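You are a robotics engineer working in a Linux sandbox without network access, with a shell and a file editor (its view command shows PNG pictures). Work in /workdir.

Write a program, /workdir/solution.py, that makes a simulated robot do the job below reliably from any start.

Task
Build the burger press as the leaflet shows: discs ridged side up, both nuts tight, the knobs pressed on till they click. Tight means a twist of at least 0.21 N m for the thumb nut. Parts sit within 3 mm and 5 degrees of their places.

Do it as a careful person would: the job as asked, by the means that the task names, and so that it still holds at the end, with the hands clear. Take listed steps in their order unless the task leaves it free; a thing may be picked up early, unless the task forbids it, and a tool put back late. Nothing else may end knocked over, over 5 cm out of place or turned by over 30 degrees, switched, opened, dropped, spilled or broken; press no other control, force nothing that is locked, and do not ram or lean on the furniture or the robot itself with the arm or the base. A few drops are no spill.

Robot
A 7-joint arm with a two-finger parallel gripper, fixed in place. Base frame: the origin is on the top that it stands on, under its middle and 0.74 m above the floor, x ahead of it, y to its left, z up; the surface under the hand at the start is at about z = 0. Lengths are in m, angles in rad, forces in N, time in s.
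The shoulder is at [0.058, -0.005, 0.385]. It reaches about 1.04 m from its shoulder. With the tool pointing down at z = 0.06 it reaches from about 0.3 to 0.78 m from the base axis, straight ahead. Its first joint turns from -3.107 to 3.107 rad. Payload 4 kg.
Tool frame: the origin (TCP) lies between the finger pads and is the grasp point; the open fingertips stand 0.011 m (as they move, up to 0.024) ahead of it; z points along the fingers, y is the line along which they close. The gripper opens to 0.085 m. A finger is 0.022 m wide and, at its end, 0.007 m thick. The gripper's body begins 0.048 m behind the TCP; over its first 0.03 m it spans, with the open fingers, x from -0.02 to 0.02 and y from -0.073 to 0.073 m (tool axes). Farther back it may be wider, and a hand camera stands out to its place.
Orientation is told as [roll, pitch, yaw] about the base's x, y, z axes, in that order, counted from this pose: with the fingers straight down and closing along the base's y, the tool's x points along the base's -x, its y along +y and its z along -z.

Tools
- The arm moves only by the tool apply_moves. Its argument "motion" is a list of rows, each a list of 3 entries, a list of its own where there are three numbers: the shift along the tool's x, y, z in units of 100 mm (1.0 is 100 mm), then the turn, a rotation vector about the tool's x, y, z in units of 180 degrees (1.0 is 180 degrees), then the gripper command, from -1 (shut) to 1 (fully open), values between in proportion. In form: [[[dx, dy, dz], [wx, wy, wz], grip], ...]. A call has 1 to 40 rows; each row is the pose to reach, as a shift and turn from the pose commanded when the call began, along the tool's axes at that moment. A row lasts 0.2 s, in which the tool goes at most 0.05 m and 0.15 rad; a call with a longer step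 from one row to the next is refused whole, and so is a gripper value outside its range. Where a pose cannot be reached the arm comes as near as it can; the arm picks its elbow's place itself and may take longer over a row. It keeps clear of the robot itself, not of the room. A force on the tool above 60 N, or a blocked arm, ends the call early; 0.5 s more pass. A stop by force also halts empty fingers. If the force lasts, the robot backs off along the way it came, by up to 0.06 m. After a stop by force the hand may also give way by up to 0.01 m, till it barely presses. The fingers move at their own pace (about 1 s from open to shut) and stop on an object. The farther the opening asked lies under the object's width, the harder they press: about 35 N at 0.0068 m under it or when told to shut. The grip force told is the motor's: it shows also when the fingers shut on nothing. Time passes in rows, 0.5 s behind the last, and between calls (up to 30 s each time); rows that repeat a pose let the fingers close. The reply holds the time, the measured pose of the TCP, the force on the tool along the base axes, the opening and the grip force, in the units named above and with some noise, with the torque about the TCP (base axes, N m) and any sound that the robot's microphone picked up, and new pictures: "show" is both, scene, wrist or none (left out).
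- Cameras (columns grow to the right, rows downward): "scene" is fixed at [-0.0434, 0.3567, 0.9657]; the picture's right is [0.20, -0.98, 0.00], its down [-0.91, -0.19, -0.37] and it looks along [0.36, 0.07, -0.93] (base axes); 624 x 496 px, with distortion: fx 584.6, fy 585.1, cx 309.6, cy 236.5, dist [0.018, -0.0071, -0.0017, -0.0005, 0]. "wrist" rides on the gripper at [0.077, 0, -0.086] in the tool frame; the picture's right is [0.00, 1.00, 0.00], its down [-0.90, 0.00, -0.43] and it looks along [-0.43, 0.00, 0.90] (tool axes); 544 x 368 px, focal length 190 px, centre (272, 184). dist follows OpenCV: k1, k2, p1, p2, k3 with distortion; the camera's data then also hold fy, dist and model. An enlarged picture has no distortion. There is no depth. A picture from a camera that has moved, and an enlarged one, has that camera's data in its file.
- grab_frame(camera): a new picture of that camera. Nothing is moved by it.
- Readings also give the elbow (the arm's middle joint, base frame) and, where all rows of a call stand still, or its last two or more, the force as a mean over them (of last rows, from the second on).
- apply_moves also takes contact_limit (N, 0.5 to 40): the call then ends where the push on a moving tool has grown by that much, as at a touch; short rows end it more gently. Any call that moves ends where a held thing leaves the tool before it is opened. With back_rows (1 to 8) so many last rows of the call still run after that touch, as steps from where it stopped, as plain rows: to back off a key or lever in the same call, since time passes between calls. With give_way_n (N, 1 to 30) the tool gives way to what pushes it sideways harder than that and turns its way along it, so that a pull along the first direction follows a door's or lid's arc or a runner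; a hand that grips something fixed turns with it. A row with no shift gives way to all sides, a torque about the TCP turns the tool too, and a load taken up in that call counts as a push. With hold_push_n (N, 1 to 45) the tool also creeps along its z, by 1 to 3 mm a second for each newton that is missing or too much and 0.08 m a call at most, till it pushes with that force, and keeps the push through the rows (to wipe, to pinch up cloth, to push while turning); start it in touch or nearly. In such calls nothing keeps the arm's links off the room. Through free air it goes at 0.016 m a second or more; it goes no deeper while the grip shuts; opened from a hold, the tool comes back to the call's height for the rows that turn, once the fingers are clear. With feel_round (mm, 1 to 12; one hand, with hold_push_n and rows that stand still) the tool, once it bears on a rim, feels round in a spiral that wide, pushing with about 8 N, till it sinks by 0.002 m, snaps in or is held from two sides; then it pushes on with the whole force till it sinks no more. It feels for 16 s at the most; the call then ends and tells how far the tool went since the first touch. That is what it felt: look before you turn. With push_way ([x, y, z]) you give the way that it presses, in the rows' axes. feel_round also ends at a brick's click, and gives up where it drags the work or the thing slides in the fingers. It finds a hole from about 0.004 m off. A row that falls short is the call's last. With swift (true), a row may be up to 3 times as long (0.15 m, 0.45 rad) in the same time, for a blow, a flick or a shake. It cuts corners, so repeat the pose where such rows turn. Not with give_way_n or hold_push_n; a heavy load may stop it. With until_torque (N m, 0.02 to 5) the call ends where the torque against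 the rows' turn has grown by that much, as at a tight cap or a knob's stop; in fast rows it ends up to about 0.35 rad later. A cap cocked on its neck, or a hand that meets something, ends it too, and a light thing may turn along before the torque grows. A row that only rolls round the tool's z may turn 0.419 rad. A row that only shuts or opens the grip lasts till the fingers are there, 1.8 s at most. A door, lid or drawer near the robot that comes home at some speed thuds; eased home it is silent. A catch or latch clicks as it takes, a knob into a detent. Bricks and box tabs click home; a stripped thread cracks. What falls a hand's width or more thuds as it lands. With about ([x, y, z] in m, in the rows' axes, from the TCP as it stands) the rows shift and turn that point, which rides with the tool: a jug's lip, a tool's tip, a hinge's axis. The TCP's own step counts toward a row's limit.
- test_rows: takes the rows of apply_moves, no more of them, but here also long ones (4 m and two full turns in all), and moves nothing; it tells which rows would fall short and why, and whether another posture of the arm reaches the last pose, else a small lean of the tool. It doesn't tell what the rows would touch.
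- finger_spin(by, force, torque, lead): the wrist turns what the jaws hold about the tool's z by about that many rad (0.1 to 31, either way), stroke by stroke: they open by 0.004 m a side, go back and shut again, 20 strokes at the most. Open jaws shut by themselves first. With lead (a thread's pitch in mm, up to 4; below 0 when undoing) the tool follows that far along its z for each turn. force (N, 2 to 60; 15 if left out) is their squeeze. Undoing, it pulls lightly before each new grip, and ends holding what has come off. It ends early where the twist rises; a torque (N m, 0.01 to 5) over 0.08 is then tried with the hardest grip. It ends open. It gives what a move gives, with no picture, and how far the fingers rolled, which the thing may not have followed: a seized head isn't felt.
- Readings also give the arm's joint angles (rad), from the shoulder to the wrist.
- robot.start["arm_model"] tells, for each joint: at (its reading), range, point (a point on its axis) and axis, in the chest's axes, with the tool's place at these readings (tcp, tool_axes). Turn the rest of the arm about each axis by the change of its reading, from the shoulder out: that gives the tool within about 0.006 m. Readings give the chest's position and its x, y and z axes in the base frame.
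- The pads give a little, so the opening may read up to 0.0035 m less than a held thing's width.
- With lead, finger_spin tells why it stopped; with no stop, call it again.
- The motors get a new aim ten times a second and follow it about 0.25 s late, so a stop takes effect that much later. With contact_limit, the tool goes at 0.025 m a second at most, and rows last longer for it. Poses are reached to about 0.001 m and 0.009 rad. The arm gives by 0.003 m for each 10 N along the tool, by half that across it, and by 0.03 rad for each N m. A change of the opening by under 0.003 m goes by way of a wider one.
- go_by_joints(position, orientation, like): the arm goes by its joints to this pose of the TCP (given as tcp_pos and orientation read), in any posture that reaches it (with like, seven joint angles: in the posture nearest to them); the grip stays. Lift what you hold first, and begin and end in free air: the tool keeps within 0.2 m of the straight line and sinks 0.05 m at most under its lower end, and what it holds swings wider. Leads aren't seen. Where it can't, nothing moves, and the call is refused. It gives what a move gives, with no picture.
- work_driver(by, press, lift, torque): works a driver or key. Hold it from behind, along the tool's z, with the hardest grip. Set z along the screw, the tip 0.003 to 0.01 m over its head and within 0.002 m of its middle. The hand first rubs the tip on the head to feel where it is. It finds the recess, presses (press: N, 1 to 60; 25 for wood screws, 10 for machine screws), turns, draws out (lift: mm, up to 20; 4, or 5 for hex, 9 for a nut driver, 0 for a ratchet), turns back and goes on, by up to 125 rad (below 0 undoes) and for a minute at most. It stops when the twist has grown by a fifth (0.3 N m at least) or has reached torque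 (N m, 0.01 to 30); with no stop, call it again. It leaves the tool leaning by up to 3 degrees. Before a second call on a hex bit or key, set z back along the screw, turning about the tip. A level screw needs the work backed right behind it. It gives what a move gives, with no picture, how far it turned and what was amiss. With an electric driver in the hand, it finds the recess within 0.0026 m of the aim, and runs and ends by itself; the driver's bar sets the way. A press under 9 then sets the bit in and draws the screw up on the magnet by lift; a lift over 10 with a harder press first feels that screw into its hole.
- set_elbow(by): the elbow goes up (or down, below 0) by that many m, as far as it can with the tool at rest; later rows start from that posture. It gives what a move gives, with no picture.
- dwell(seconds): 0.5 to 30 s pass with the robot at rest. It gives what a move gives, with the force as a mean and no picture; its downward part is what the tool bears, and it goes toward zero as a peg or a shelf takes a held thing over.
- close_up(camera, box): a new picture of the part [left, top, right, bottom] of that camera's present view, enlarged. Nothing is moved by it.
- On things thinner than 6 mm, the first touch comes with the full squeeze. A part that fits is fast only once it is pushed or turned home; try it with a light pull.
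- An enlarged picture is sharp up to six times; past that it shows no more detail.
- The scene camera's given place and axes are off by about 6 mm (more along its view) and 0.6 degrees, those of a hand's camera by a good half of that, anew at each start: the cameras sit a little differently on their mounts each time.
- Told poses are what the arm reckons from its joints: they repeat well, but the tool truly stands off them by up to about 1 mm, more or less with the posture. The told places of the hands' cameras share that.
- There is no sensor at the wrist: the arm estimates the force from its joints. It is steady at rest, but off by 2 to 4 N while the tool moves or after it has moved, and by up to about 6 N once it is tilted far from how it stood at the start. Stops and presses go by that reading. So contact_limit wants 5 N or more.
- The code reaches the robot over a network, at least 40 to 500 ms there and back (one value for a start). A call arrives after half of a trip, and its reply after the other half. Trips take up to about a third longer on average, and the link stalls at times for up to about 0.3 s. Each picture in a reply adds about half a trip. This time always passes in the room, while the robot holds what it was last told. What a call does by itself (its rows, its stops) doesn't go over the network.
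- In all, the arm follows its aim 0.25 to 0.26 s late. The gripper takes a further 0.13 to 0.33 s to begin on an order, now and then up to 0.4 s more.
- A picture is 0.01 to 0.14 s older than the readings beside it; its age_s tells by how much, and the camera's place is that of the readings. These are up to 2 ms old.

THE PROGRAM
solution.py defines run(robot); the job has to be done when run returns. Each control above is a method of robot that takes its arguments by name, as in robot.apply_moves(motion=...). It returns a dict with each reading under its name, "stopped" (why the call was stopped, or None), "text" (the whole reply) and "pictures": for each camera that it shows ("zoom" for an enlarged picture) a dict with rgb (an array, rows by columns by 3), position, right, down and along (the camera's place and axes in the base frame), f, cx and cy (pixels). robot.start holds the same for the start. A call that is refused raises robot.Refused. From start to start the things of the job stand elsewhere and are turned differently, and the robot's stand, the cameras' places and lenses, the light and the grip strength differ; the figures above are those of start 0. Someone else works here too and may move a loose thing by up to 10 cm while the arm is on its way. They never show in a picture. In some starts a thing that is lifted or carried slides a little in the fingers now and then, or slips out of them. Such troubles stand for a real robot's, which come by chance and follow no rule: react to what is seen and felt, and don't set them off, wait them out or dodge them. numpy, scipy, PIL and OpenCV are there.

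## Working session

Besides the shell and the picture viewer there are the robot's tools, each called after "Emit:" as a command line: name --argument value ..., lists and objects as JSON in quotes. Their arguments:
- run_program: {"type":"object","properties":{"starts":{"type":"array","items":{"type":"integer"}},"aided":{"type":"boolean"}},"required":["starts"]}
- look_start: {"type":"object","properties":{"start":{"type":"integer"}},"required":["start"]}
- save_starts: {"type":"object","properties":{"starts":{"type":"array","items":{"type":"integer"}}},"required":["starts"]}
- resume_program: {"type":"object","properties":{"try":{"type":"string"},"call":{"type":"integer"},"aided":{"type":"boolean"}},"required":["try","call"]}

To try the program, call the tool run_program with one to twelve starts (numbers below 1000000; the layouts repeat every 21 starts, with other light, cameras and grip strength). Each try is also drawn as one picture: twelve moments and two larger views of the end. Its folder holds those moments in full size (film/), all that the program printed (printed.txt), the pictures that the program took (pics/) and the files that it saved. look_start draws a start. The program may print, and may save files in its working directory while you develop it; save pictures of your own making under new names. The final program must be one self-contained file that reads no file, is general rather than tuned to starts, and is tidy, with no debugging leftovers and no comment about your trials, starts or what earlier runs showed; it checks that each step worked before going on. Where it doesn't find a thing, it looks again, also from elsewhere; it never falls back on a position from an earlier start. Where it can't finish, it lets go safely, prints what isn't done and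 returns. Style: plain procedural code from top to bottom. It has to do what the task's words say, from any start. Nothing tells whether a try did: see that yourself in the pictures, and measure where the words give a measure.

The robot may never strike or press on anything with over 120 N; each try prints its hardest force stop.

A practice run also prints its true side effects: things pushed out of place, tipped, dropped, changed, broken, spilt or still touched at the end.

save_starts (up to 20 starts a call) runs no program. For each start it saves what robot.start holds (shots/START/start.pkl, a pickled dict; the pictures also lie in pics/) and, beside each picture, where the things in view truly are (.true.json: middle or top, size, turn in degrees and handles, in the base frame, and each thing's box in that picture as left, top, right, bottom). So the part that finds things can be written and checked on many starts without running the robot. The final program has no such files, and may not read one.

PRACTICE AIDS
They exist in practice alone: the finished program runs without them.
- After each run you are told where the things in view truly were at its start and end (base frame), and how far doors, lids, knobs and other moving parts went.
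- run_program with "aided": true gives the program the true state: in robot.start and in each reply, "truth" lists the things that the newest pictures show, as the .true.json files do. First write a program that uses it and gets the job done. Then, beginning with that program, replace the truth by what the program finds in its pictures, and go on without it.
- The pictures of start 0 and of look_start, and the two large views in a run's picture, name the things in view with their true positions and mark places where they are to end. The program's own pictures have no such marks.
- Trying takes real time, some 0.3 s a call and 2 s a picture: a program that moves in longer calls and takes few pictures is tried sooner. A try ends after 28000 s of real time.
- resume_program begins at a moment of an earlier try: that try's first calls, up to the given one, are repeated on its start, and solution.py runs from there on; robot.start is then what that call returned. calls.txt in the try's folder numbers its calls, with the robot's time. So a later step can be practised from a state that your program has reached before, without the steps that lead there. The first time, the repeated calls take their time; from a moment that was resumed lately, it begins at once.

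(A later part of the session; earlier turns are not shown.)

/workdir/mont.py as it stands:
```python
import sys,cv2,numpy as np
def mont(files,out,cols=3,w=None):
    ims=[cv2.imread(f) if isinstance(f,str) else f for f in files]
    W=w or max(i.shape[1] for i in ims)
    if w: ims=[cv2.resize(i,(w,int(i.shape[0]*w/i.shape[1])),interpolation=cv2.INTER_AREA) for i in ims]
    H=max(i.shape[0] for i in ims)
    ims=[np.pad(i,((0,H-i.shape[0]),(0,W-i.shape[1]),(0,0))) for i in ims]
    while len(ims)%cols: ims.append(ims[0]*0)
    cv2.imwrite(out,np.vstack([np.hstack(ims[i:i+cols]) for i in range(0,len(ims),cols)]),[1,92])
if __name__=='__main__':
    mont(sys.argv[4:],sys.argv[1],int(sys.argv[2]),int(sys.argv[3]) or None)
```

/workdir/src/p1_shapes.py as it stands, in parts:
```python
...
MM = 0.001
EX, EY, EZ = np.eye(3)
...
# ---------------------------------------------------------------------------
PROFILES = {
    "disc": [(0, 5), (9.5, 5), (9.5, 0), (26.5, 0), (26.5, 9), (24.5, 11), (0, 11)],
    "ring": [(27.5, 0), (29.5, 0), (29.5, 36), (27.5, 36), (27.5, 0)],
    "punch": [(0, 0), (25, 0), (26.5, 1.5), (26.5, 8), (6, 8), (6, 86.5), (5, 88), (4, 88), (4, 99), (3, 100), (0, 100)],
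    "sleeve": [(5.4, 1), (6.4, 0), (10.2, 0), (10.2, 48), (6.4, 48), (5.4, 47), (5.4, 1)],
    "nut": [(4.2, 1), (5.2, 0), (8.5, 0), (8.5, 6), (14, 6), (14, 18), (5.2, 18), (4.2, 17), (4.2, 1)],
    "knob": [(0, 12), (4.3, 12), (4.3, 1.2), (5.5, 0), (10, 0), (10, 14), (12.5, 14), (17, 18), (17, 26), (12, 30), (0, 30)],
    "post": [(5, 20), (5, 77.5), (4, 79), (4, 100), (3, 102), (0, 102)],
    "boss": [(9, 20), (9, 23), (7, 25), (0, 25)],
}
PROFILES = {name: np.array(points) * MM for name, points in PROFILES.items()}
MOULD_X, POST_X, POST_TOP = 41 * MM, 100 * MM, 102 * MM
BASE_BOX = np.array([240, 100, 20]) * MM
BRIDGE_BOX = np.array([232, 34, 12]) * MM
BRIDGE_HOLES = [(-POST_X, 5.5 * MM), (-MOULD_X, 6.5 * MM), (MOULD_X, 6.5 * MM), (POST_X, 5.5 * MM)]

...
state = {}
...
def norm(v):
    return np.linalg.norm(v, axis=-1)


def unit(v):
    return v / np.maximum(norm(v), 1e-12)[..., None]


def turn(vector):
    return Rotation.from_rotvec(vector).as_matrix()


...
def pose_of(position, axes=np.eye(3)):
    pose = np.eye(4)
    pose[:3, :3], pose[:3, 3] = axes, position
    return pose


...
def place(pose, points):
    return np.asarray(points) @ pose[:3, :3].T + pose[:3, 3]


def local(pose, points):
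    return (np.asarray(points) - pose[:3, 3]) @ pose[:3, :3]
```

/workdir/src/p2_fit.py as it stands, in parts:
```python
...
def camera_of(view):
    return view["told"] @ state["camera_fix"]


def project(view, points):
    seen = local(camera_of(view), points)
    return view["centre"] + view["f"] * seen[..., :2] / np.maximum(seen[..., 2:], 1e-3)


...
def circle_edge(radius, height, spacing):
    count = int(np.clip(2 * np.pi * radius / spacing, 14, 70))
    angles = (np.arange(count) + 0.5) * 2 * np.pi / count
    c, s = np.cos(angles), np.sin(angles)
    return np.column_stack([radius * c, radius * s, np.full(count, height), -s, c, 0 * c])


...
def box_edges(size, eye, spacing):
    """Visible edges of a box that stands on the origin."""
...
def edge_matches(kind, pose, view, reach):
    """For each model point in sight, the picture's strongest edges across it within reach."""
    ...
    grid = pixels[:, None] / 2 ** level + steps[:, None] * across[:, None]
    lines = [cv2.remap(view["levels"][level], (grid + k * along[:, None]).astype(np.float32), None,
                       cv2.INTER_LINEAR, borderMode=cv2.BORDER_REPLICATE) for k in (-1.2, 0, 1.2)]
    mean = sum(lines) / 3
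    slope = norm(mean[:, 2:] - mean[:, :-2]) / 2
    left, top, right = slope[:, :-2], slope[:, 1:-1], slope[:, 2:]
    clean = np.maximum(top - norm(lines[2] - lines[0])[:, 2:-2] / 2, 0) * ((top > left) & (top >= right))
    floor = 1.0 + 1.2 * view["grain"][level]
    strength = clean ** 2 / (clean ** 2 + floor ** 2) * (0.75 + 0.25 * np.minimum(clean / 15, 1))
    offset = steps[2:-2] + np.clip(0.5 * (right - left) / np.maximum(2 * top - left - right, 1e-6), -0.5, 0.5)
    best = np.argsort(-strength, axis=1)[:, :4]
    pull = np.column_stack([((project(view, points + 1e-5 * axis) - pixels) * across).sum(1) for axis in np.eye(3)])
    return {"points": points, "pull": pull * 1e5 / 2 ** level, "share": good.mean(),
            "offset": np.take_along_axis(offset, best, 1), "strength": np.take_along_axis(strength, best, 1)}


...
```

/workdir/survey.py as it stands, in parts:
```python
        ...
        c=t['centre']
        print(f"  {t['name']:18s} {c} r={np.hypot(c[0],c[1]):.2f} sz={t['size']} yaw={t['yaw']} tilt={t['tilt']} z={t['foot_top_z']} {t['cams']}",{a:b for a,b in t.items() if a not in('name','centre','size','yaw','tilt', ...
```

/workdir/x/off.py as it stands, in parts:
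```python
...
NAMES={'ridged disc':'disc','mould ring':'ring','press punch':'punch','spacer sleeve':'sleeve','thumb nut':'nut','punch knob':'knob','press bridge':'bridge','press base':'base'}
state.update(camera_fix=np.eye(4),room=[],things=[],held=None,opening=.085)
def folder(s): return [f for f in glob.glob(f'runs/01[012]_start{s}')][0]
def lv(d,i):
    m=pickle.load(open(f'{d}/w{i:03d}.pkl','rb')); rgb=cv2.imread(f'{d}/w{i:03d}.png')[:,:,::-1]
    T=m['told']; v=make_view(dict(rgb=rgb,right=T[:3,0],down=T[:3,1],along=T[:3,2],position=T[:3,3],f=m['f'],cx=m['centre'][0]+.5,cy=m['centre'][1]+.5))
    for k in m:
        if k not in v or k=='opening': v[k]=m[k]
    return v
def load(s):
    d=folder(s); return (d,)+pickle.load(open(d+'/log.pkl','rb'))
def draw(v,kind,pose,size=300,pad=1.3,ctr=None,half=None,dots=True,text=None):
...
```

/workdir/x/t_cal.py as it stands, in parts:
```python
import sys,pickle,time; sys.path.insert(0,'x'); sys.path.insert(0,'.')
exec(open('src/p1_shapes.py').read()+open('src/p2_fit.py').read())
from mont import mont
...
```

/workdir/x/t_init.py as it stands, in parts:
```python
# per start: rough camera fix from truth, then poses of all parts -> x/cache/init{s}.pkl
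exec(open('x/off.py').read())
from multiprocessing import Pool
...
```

```bash
cd /workdir && cat > x/t_prof.py <<'E'
exec(open('x/off.py').read())
D={}
for s in range(21):
    fix,got=pickle.load(open(f'x/cache/init{s}.pkl','rb')); d=folder(s)
    def small(i):
        v=lv(d,i); v['levels']=v['levels'][:1]*4; v['levels']=[v['levels'][0].astype(np.float16)]; return v
    D[s]=dict(fix=fix,it=[dict(k=k,t=t,V=[small(i) for i in ids],P=P) for k,t,ids,P,q in got if q>.3])
def build():
    global PAR; PAR=[]
    for k in PROFILES:
        for ax in (0,1):
            for val in np.unique(PROFILES[k][:,ax]):
                if val>0: PAR.append((k,ax,PROFILES[k][:,ax]==val))
    PAR+=[('bridge',i,None) for i in range(7)]+[('base',i,None) for i in range(5)]
def dturn(k,L,R,out,sel=True):
    r=norm(L[:,:2]); pr=PROFILES[k]
    for j,(kk,ax,m) in enumerate(PAR):
        if kk==k:
            on=(np.abs((r if ax==0 else L[:,2])-pr[m,ax][0])<1e-7)&sel
            out[on,j]=((unit(L*[1,1,0]) if ax==0 else L*0+EZ)@R.T)[on]
def step(reach,blur):
    global POST_X,MOULD_X,BRIDGE_HOLES
    n=len(PAR); A=np.eye(n)*30; b=np.zeros(n); keep={}
    for s,S in D.items():
        state['camera_fix']=S['fix']; m=6+6*len(S['it']); H=np.eye(n+m)*1e-3; g=np.zeros(n+m)
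        for i,it in enumerate(S['it']):
            k,P=it['k'],it['P']; R=P[:3,:3]; o=n+6+6*i; t=it['t']
            h={'base':.051,'bridge':.006}.get(k) or t['size'][2]/2
            miss=(np.array(t['centre'])-place(P,EZ*h))*1e3; w=np.array([8,8,8.])
            if t['tilt']==0:
                if t['foot_top_z'][0] in(0,.008): miss[2]=(t['foot_top_z'][0]-P[2,3])*1e3; w[2]=3000
                tv=np.cross(R[:,2],EZ)*1e3
                for a in range(2): H[o+3+a,o+3+a]+=10; g[o+3+a]+=10*tv[a]
            for a in range(3): H[o+a,o+a]+=w[a]; g[o+a]+=w[a]*miss[a]
            for v in it['V']:
                u=dict(v,levels=[v['levels'][0].astype(np.float32)]); f=edge_matches(k,P,u,reach)
                if not f: continue
                W=f['strength']/(1+.25*(f['offset']/blur)**2)**3; j=W.argmax(1); off=f['offset'][np.arange(len(j)),j]; W=W.max(1)
                X,pull=f['points'],f['pull']*1e-3; C=camera_of(v); L=local(P,X); dP=np.zeros((len(X),n,3))
                if k in PROFILES: dturn(k,L,R,dP)
                elif k=='base':
                    j0=n-5
                    for kk,x,jj in (('post',-POST_X,3),('post',POST_X,3),('boss',-MOULD_X,4),('boss',MOULD_X,4)):
                        LL=L-x*EX; sel=norm(LL[:,:2])<.012; dturn(kk,LL,R,dP,sel); dP[sel,j0+jj]=R[:,0]*np.sign(x)
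                    for a in range(2):
                        on=np.abs(np.abs(L[:,a])-BASE_BOX[a]/2)<1e-7; W[on]*=.01
                else:
                    j0=n-12
                    for a in range(2):
                        on=np.abs(np.abs(L[:,a])-BRIDGE_BOX[a]/2)<1e-7; dP[on,j0+a]=np.outer(np.sign(L[on,a])/2,R[:,a])
                    dP[np.abs(L[:,2]-BRIDGE_BOX[2])<1e-7,j0+2]=R[:,2]
                    for (x,r),jj in zip(BRIDGE_HOLES,(3,5,5,3)):
                        LL=(L-x*EX)*[1,1,0]; on=norm(LL)<.01; dP[on,j0+jj]=R[:,0]*np.sign(x); dP[on,j0+jj+1]=unit(LL[on])@R.T
                J=np.zeros((len(X),n+m)); J[:,:n]=np.einsum('ijk,ik->ij',dP,pull)
                pc=pull@C[:3,:3]; J[:,n:n+6]=-np.hstack([pc,np.cross(local(C,X),pc)]); J[:,o:o+6]=np.hstack([pull,np.cross(X-P[:3,3],pull)])
                H+=J.T@(J*W[:,None]); g+=J.T@(W*off)
        K=np.linalg.solve(H[n:,n:],np.column_stack([H[n:,:n],g[n:]])); keep[s]=K
        A+=H[:n,:n]-H[:n,n:]@K[:,:n]; b+=g[:n]-H[:n,n:]@K[:,n]
    dx=np.linalg.solve(A,b)
    for s,S in D.items():
        y=(keep[s][:,n]-keep[s][:,:n]@dx).reshape(-1,6)*1e-3; S['fix']=S['fix']@pose_of(y[0,:3],turn(y[0,3:]))
        for it,u in zip(S['it'],y[1:]): it['P']=pose_of(it['P'][:3,3]+u[:3],turn(u[3:])@it['P'][:3,:3])
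    dx*=1e-3
    for (k,ax,m),u in zip(PAR,dx):
        if k in PROFILES: PROFILES[k][m,ax]+=u
    BRIDGE_BOX[:]+=dx[-12:-9]; BRIDGE_HOLES=[(x+np.sign(x)*dx[-12+j],r+dx[-11+j]) for (x,r),j in zip(BRIDGE_HOLES,(3,5,5,3))]
    POST_X+=dx[-2]; MOULD_X+=dx[-1]
build()
for blur in (2.5,2.5,2,2,1.5,1.5,1,1,1,.7,.7,.7): step(1.2*MM,blur)
for k in PROFILES: print(k,np.round(PROFILES[k]*1e3,2).tolist())
print(BRIDGE_BOX*1e3,np.array(BRIDGE_HOLES).ravel()*1e3,POST_X,MOULD_X)
for s,S in D.items(): pickle.dump((S['fix'],[(it['k'],it['t'],[v['id'] for v in it['V']],it['P'],1) for it in S['it']]),open(f'x/cache/fine{s}.pkl','wb'))
ims=[]
for s,k,j in ((2,'knob',1),(9,'knob',1),(2,'nut',0),(2,'nut',1),(16,'sleeve',0),(16,'sleeve',1),(16,'disc',0),(4,'ring',0),(4,'punch',0),(6,'punch',0),(13,'nut',1),(17,'disc',1)):
    S=D[s]; state['camera_fix']=S['fix']; it=[i for i in S['it'] if i['k']==k][j]
    ims.append(draw(it['V'][0],k,it['P'],480,1.1) if (s,k)!=(6,'punch') else draw(it['V'][0],k,it['P'],480,ctr=place(it['P'],EZ*.092),half=40))
mont(ims,'v/a.jpg',4)
E
export OMP_NUM_THREADS=1 OPENBLAS_NUM_THREADS=1; time python3 x/t_prof.py 2>&1 | tail -30
```

```text
disc [[0.0, 5.0], [9.5, 5.0], [9.5, 0.0], [26.54, 0.0], [26.54, 10.01], [24.65, 12.68], [0.0, 12.68]]
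ring [[27.82, 0.0], [29.56, 0.0], [29.56, 36.19], [27.82, 36.19], [27.82, 0.0]]
punch [[0.0, 0.0], [25.0, 0.0], [26.56, 2.43], [26.56, 11.92], [5.96, 11.92], [5.96, 86.49], [4.64, 88.25], [3.98, 88.25], [3.98, 98.74], [2.85, 100.15], [0.0, 100.15]]
sleeve [[5.43, 1.57], [6.88, 0.0], [10.9, 0.0], [10.9, 48.22], [6.88, 48.22], [5.43, 46.53], [5.43, 1.57]]
nut [[4.63, 0.18], [5.28, 0.0], [9.03, 0.0], [9.03, 4.98], [14.55, 4.98], [14.55, 18.03], [5.28, 18.03], [4.63, 16.45], [4.63, 0.18]]
knob [[0.0, 12.32], [4.19, 12.32], [4.19, 1.53], [5.73, 0.0], [9.99, 0.0], [9.99, 12.47], [12.12, 12.47], [16.93, 15.01], [16.93, 25.1], [12.02, 30.16], [0.0, 30.16]]
post [[4.77, 20.08], [4.77, 77.97], [3.86, 74.11], [3.86, 100.41], [2.99, 102.15], [0.0, 102.15]]
boss [[6.05, 15.0], [6.05, 18.79], [7.18, 24.88], [0.0, 24.88]]
[231.668  33.702  11.894] [-100.006    5.52   -41.011    6.821   41.011    6.821  100.006    5.52 ] 0.10002424513790883 0.04097519187286437
real	0m35.909s
user	0m33.097s
sys	0m2.408s
```

View /workdir/v/a.jpg

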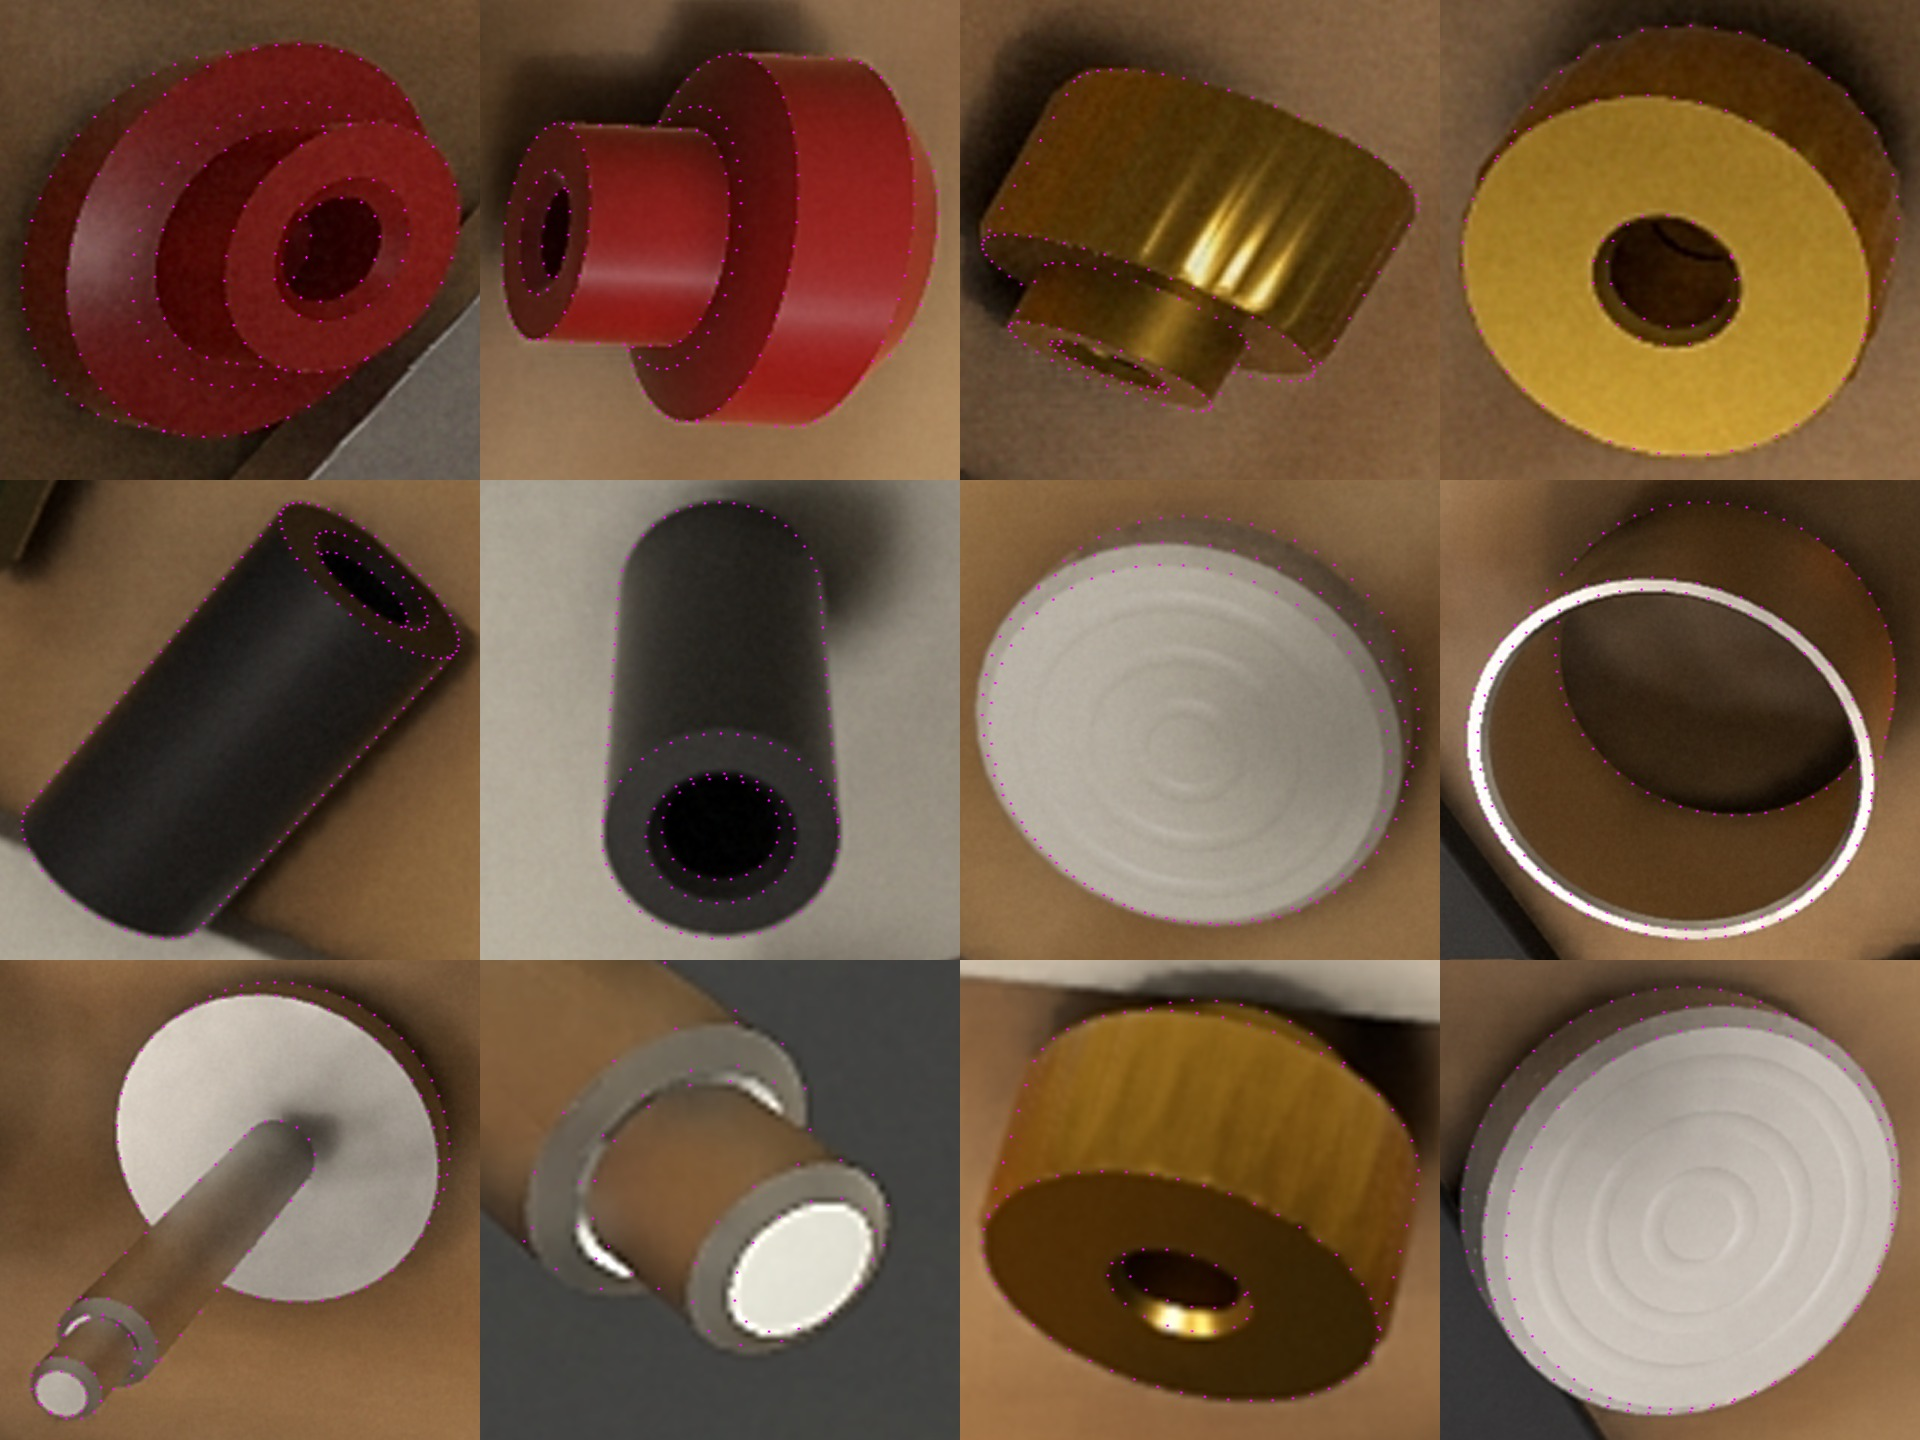

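```bash
cd /workdir && python3 - <<'E'
s=open('src/p1_shapes.py').read()
a=s.index('PROFILES = {\n'); b=s.index('PROFILES = {name')
s=s[:a]+'''PROFILES = {
    "disc": [(0, 5), (8.5, 5), (8.5, 0), (26.5, 0), (26.5, 10), (24.5, 12), (0, 12)],
    "ring": [(27, 1), (28, 0), (29.5, 0), (29.5, 36), (28, 36), (27, 35), (27, 1)],
    "punch": [(0, 0), (24.5, 0), (26.5, 2), (26.5, 12), (6, 12), (6, 86.5), (4.5, 88), (4, 88), (4, 98.8),
              (2.8, 100), (0, 100)],
    "sleeve": [(5.4, 1.5), (6.9, 0), (11, 0), (11, 48), (6.9, 48), (5.4, 46.5), (5.4, 1.5)],
    "nut": [(4.2, 1.2), (5.3, 0), (9, 0), (9, 5), (14.5, 5), (14.5, 18), (5.3, 18), (4.2, 16.8), (4.2, 1.2)],
    "knob": [(0, 12.3), (4.2, 12.3), (4.2, 1.5), (5.7, 0), (10, 0), (10, 12), (17, 15), (17, 25), (12, 30), (0, 30)],
    "post": [(5, 20), (5, 78), (4, 78), (4, 100.5), (3, 102), (0, 102)],
    "boss": [(8, 20), (8, 24), (7, 25), (0, 25)],
}
'''+s[b:]
s=s.replace('6.5 * MM','6.8 * MM')
open('src/p1_shapes.py','w').write(s)
s=open('x/t_prof.py').read()
s=s[:s.index('ims=[]')]+'''ims=[]
for s in (2,6,11):
    S=D[s]; state['camera_fix']=S['fix']; it=[i for i in S['it'] if i['k']=='base'][0]
    for p,h in (([.041,0,.022],26),([.1,0,.09],45),([.11,.04,.015],45)): ims.append(draw(it['V'][s%3],'base',it['P'],400,ctr=place(it['P'],p),half=h))
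    it=[i for i in S['it'] if i['k']=='bridge'][0]; ims.append(draw(it['V'][0],'bridge',it['P'],400,ctr=place(it['P'],[.1,0,.01]),half=40))
mont(ims,'v/a.jpg',4)
'''
open('x/t_prof.py','w').write(s)
E
export OMP_NUM_THREADS=1 OPENBLAS_NUM_THREADS=1; python3 x/t_init.py | tail -3;  python3 x/t_prof.py 2>&1 | tail -30
```

```text
18 22 0.36 [ 3.9  0.3  2.3  7.6 -1.7 -3.4] sl68 kn63 br86 nu68 nu53 sl68 pu76 di72 pu64 ba50 ri54 di77 ri61
19 19 0.31 [ 5.3 -2.3 -1.3 -2.5 -3.4  3.5] sl68 kn84 br72 nu41 nu68 kn72 sl81 ri71 pu66 ri68 pu53 ba51 di57 di56
20 22 0.31 [ 3.4 -2.9 -6.9 -1.3 -2.2 -0.6] pu78 ri67 ri76 di63 di66 sl86 ba59 pu81 nu70 br89 kn86 kn69 nu75 sl85
disc [[0.0, 5.0], [8.5, 5.0], [8.5, 0.0], [26.55, 0.0], [26.55, 9.88], [24.65, 12.55], [0.0, 12.55]]
ring [[27.18, 0.41], [27.88, 0.0], [29.58, 0.0], [29.58, 35.95], [27.88, 35.95], [27.18, 34.32], [27.18, 0.41]]
punch [[0.0, 0.0], [24.5, 0.0], [26.56, 2.26], [26.56, 11.76], [5.96, 11.76], [5.96, 86.33], [4.64, 88.08], [3.97, 88.08], [3.97, 98.57], [2.85, 99.99], [0.0, 99.99]]
sleeve [[5.43, 1.48], [6.88, 0.0], [10.91, 0.0], [10.91, 48.1], [6.88, 48.1], [5.43, 46.42], [5.43, 1.48]]
nut [[4.64, 0.04], [5.28, 0.0], [9.08, 0.0], [9.08, 4.86], [14.56, 4.86], [14.56, 17.89], [5.28, 17.89], [4.64, 16.26], [4.64, 0.04]]
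knob [[0.0, 12.26], [4.19, 12.26], [4.19, 1.48], [5.74, 0.0], [10.0, 0.0], [10.0, 12.4], [16.94, 14.9], [16.94, 24.96], [12.02, 30.02], [0.0, 30.02]]
post [[4.73, 19.86], [4.73, 77.31], [3.92, 77.31], [3.92, 100.21], [2.99, 102.0], [0.0, 102.0]]
boss [[5.77, 17.92], [5.77, 18.65], [7.18, 24.73], [0.0, 24.73]]
[231.665  33.722  11.782] [-99.999   5.518 -41.009   6.82   41.009   6.82   99.999   5.518] 0.10002580673640649 0.04094975130670488
```

View /workdir/v/a.jpg

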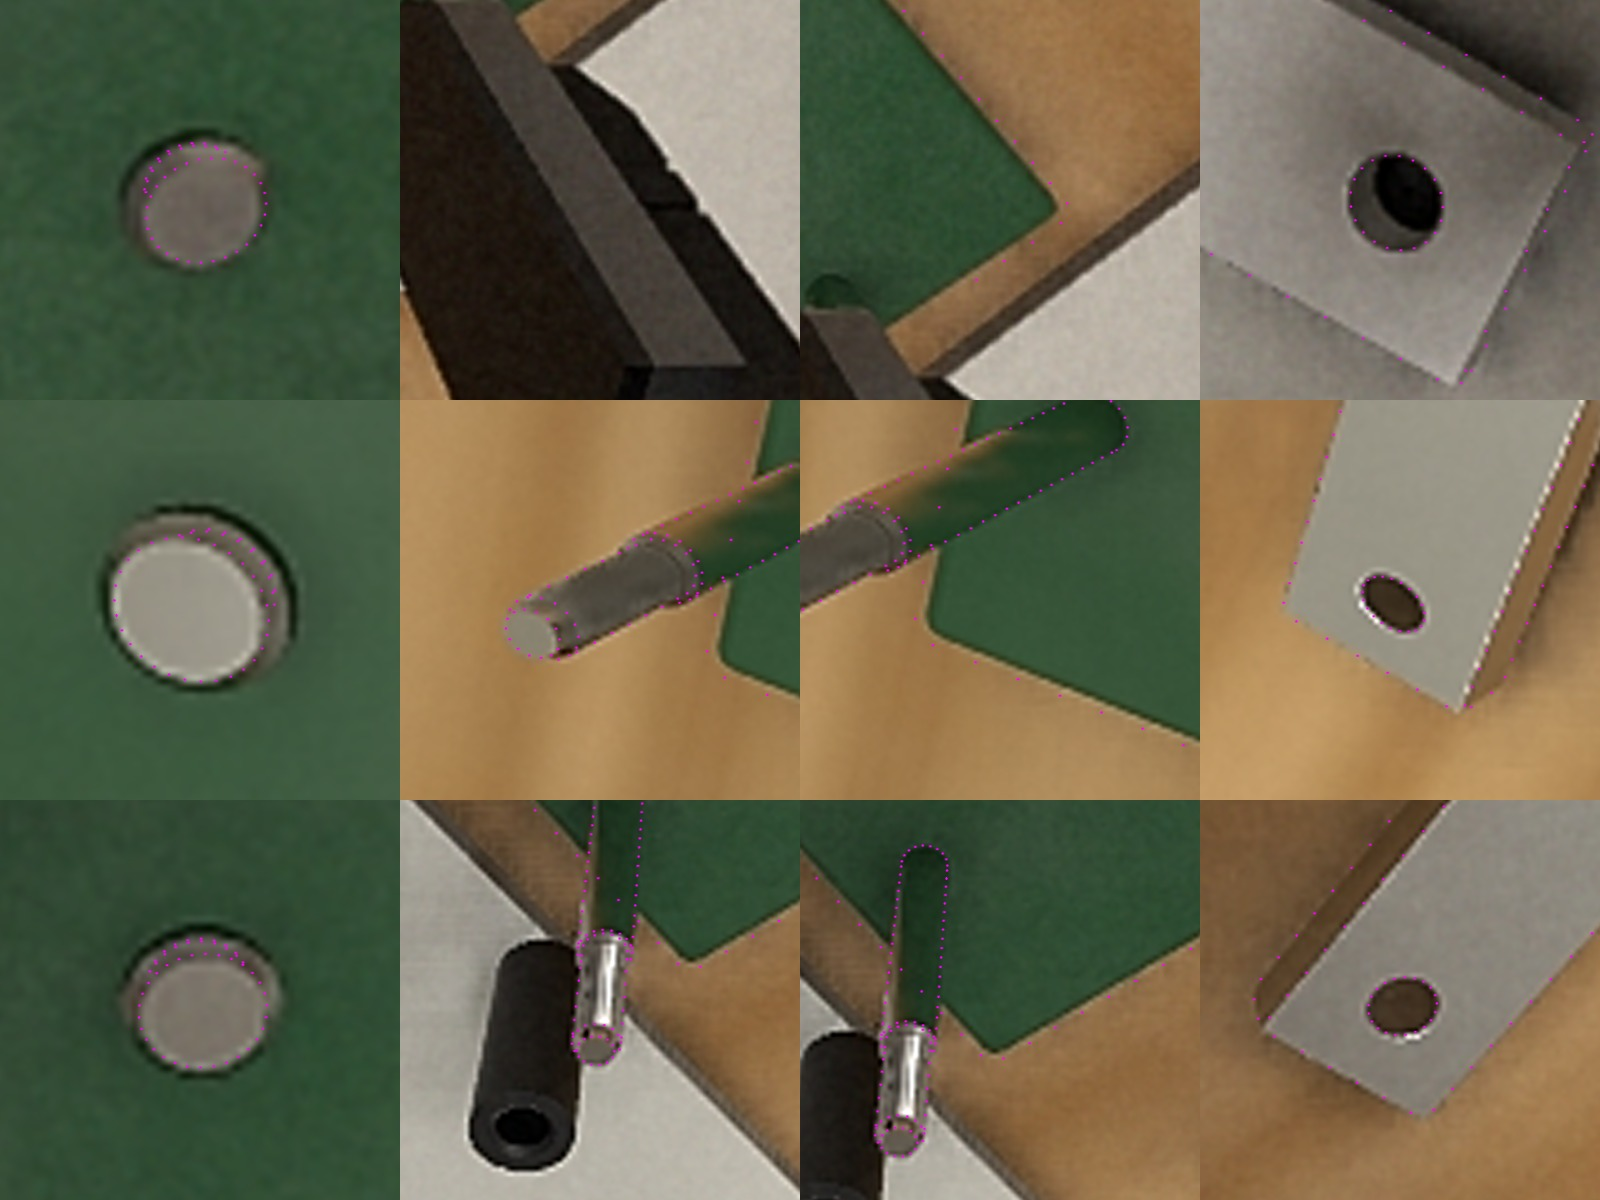

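```bash
cd /workdir
python3 - <<'E'
exec(open('x/off.py').read())
def ortho(v,P,z,half,n=600):
    g=np.linspace(-half,half,n); X,Y=np.meshgrid(g,-g); pts=place(P,np.dstack([X,Y,X*0+z]))
    im=cv2.remap(v['rgb'][:,:,::-1],project(v,pts).astype(np.float32),None,cv2.INTER_CUBIC)
    for t in np.arange(-.3,.31,.05):
        p=int((t+half)/2/half*(n-1)); im[::6,p:p+1]=(255,0,255) if 0<=p<n else 0; im[p:p+1,::6]=(255,0,255) if 0<=p<n else 0
    return im
ims=[]
for s,i in ((18,3),(8,2)):
    d,wide,T,out=load(s); state['camera_fix']=pickle.load(open(f'x/cache/fine{s}.pkl','rb'))[0]
    t=[t for t in T if t['name']=='press parts board'][0]; P=pose_of(np.array(t['centre'])*[1,1,0],turn(EZ*np.radians(t['yaw'])))
    ims.append(ortho(lv(d,i),P,.018,.15))
    print([(t['name'],t['size'],t['yaw']) for t in T if t['name'] not in NAMES])
for s,i in ((18,2),(18,1),(3,2),(13,1)):
    d,wide,T,out=load(s); state['camera_fix']=pickle.load(open(f'x/cache/fine{s}.pkl','rb'))[0]
    ims.append(ortho(lv(d,i),np.eye(4),.123,.3))
mont(ims,'v/a.jpg',3)
E
```

```text
Traceback (most recent call last):
  File "<stdin>", line 11, in <module>
IndexError: list index out of range
```

View /workdir/v/a.jpg

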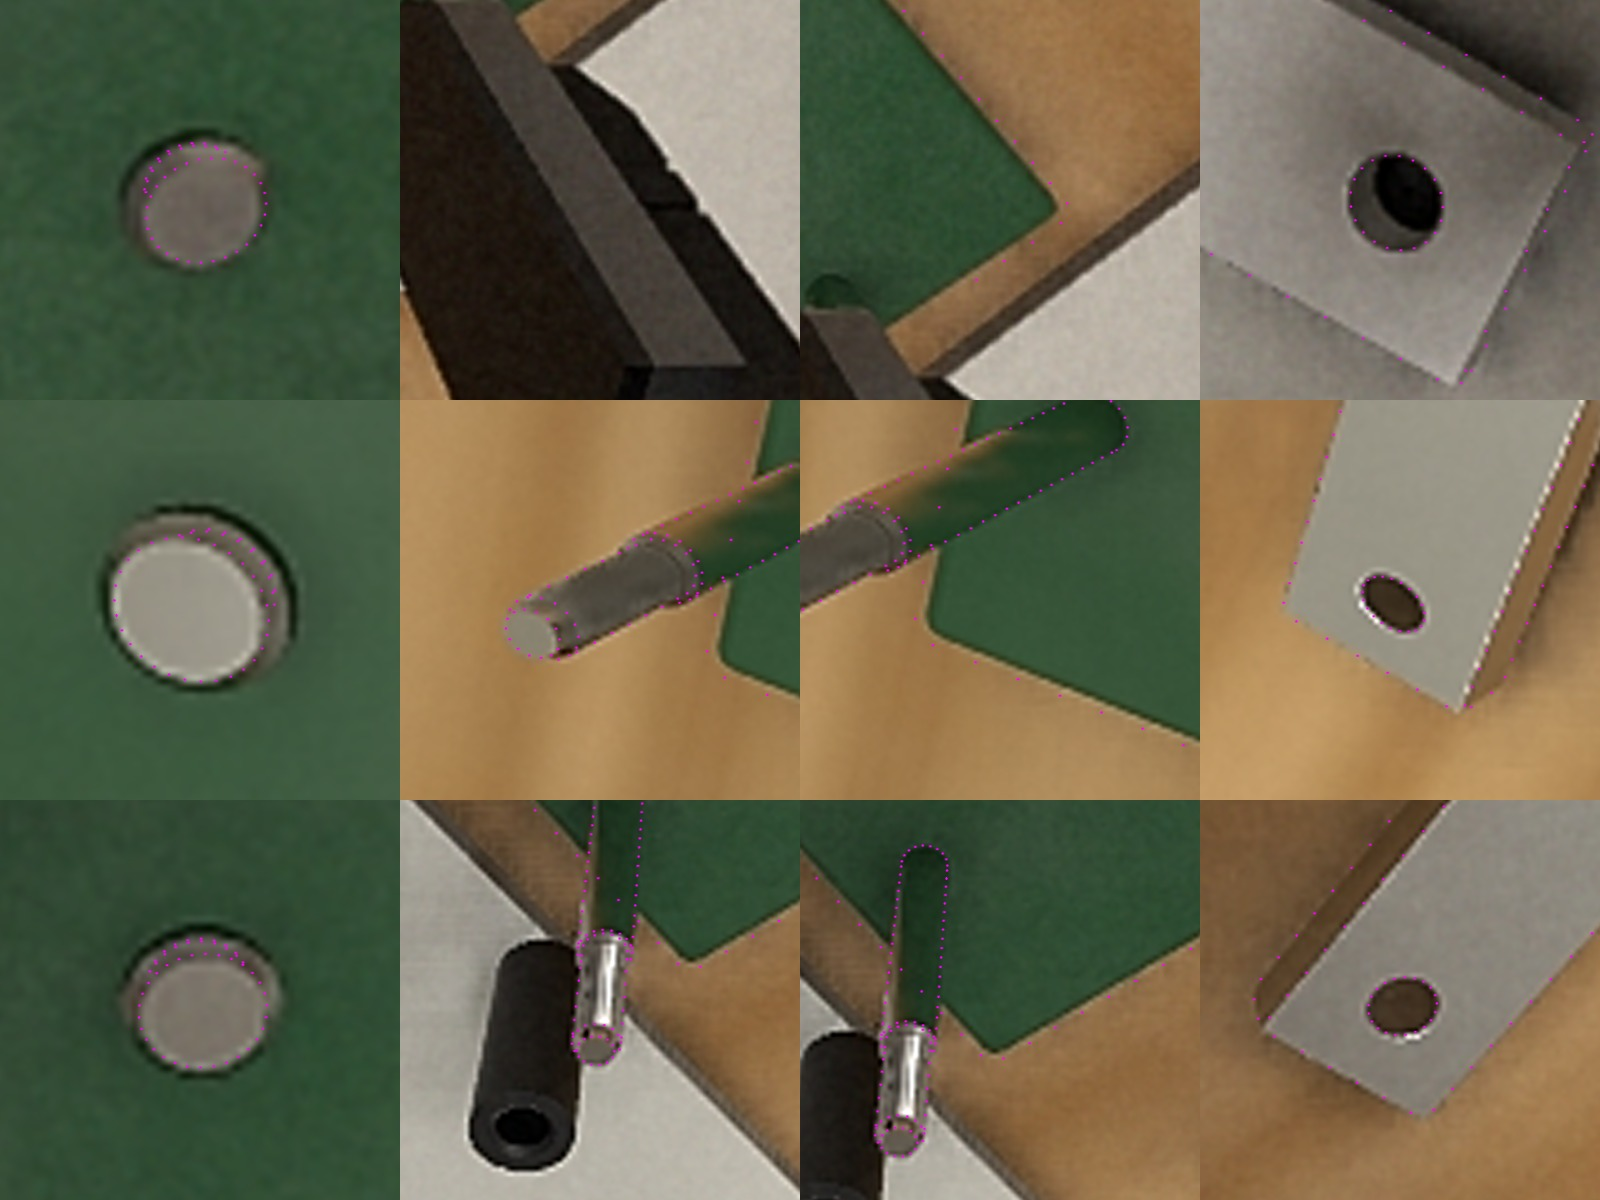

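```bash
cd /workdir && cat >> x/off.py <<'E'
def others(s):
    o={}
    for f in sorted(glob.glob(folder(s)+'/w*.pkl')):
        for t in pickle.load(open(f,'rb'))['truth']:
            if t['name'] not in NAMES: o.setdefault(t['name'],t)
    return o
def tpose(t): return pose_of(np.array(t['centre'])*[1,1,0],turn(EZ*np.radians(t['yaw'])))
E
python3 - <<'E'
exec(open('x/off.py').read())
def ortho(v,P,z,half,n=500):
    g=np.linspace(-half,half,n); X,Y=np.meshgrid(g,-g); pts=place(P,np.dstack([X,Y,X*0+z]))
    im=cv2.remap(v['rgb'][:,:,::-1],project(v,pts).astype(np.float32),None,cv2.INTER_CUBIC)
    for t in np.arange(-.3,.31,.05):
        p=int((t+half)/2/half*(n-1))
        if 0<=p<n: im[::6,p]=im[p,::6]=(255,0,255)
    return im
ims=[]
for s,i in ((18,3),(8,2)):
    d=folder(s); state['camera_fix']=pickle.load(open(f'x/cache/fine{s}.pkl','rb'))[0]
    ims.append(ortho(lv(d,i),tpose(others(s)['press parts board']),.018,.15))
print({k:t['size'] for k,t in others(8).items()})
for s,i in ((18,2),(18,1),(3,2),(13,1)):
    d=folder(s); state['camera_fix']=pickle.load(open(f'x/cache/fine{s}.pkl','rb'))[0]
    ims.append(ortho(lv(d,i),np.eye(4),.123,.3))
mont(ims,'v/a.jpg',3)
print([(s,[n for n in ('press leaflet','mould board','press parts board','pump stand') if n not in others(s)]) for s in range(21) if len(set(others(s))&{'press leaflet','mould board','press parts board','pump stand'})<4])
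E
```

```text
{'press parts board': [0.26, 0.26, 0.018], 'mould board': [0.19, 0.27, 0.008], 'press leaflet': [0.42, 0.193, 0.265], 'pump stand': [0.14, 0.2, 0.1]}
[]
```

View /workdir/v/a.jpg

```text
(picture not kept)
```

```bash
cd /workdir && python3 - <<'E'
exec(open('x/off.py').read())
state['camera_fix']=pickle.load(open(f'x/cache/fine18.pkl','rb'))[0]
V=[lv(folder(18),2),lv(folder(18),1),lv('runs/013_start18',0),lv('runs/013_start18',1)]
x0,x1,y0,y1,z0,z1=-.11,.11,-.135,.225,.045,.08
def lines(v,r=.1,zc=.03):
    im=v['rgb'][:,:,::-1].copy(); im=(255*(im/255.)**.55).astype(np.uint8)
    P=pose_of([(x0+x1)/2,(y0+y1)/2,z0]); e=box_edges(np.array([x1-x0,y1-y0,z1-z0]),local(P,camera_of(v)[:3,3]),.008)
    pts=np.vstack([place(P,e[:,:3]),circle_edge(r,0,.005)[:,:3],circle_edge(r,zc,.005)[:,:3]])
    for p in project(v,pts): cv2.circle(im,tuple(np.clip(p,-9999,9999).astype(int)),1,(255,0,255),-1)
    return im[500:,350:1250]
mont([lines(v) for v in V],'v/a.jpg',2)
E
```

```text
(no output)
```

View /workdir/v/a.jpg

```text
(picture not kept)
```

```bash
cd /workdir && python3 - <<'E'
exec(open('x/off.py').read())
state['camera_fix']=pickle.load(open(f'x/cache/fine18.pkl','rb'))[0]
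V=[lv(folder(18),2),lv(folder(18),1),lv('runs/013_start18',0),lv('runs/013_start18',1)]
def res(p):
    x,y0,y1,z0,z1=p
    O=[(0,(x,y1,z0),(622,655)),(0,(x,y1,z1),(617,668)),(0,(x,y0,z0),(917,670)),(0,(x,y0,z1),(921,683)),(1,(x,y1,z0),(668,584)),(1,(x,y1,z1),(662,595)),(2,(x,y1,z0),(518,620))]
    return np.r_[np.concatenate([project(V[i],X)-u for i,X,u in O]),project(V[3],(x,0,z0))[1]-692]
o=least_squares(res,[.11,-.13,.22,.06,.1]); print(o.x,o.fun)
E
```

```text
[ 0.119 -0.132  0.215  0.068  0.095] [ 2.058 -0.064 -0.407 -0.442 -0.205  0.55   0.133  0.682 -1.095 -0.535 -1.077 -1.312  0.719 -0.537  1.087]
```

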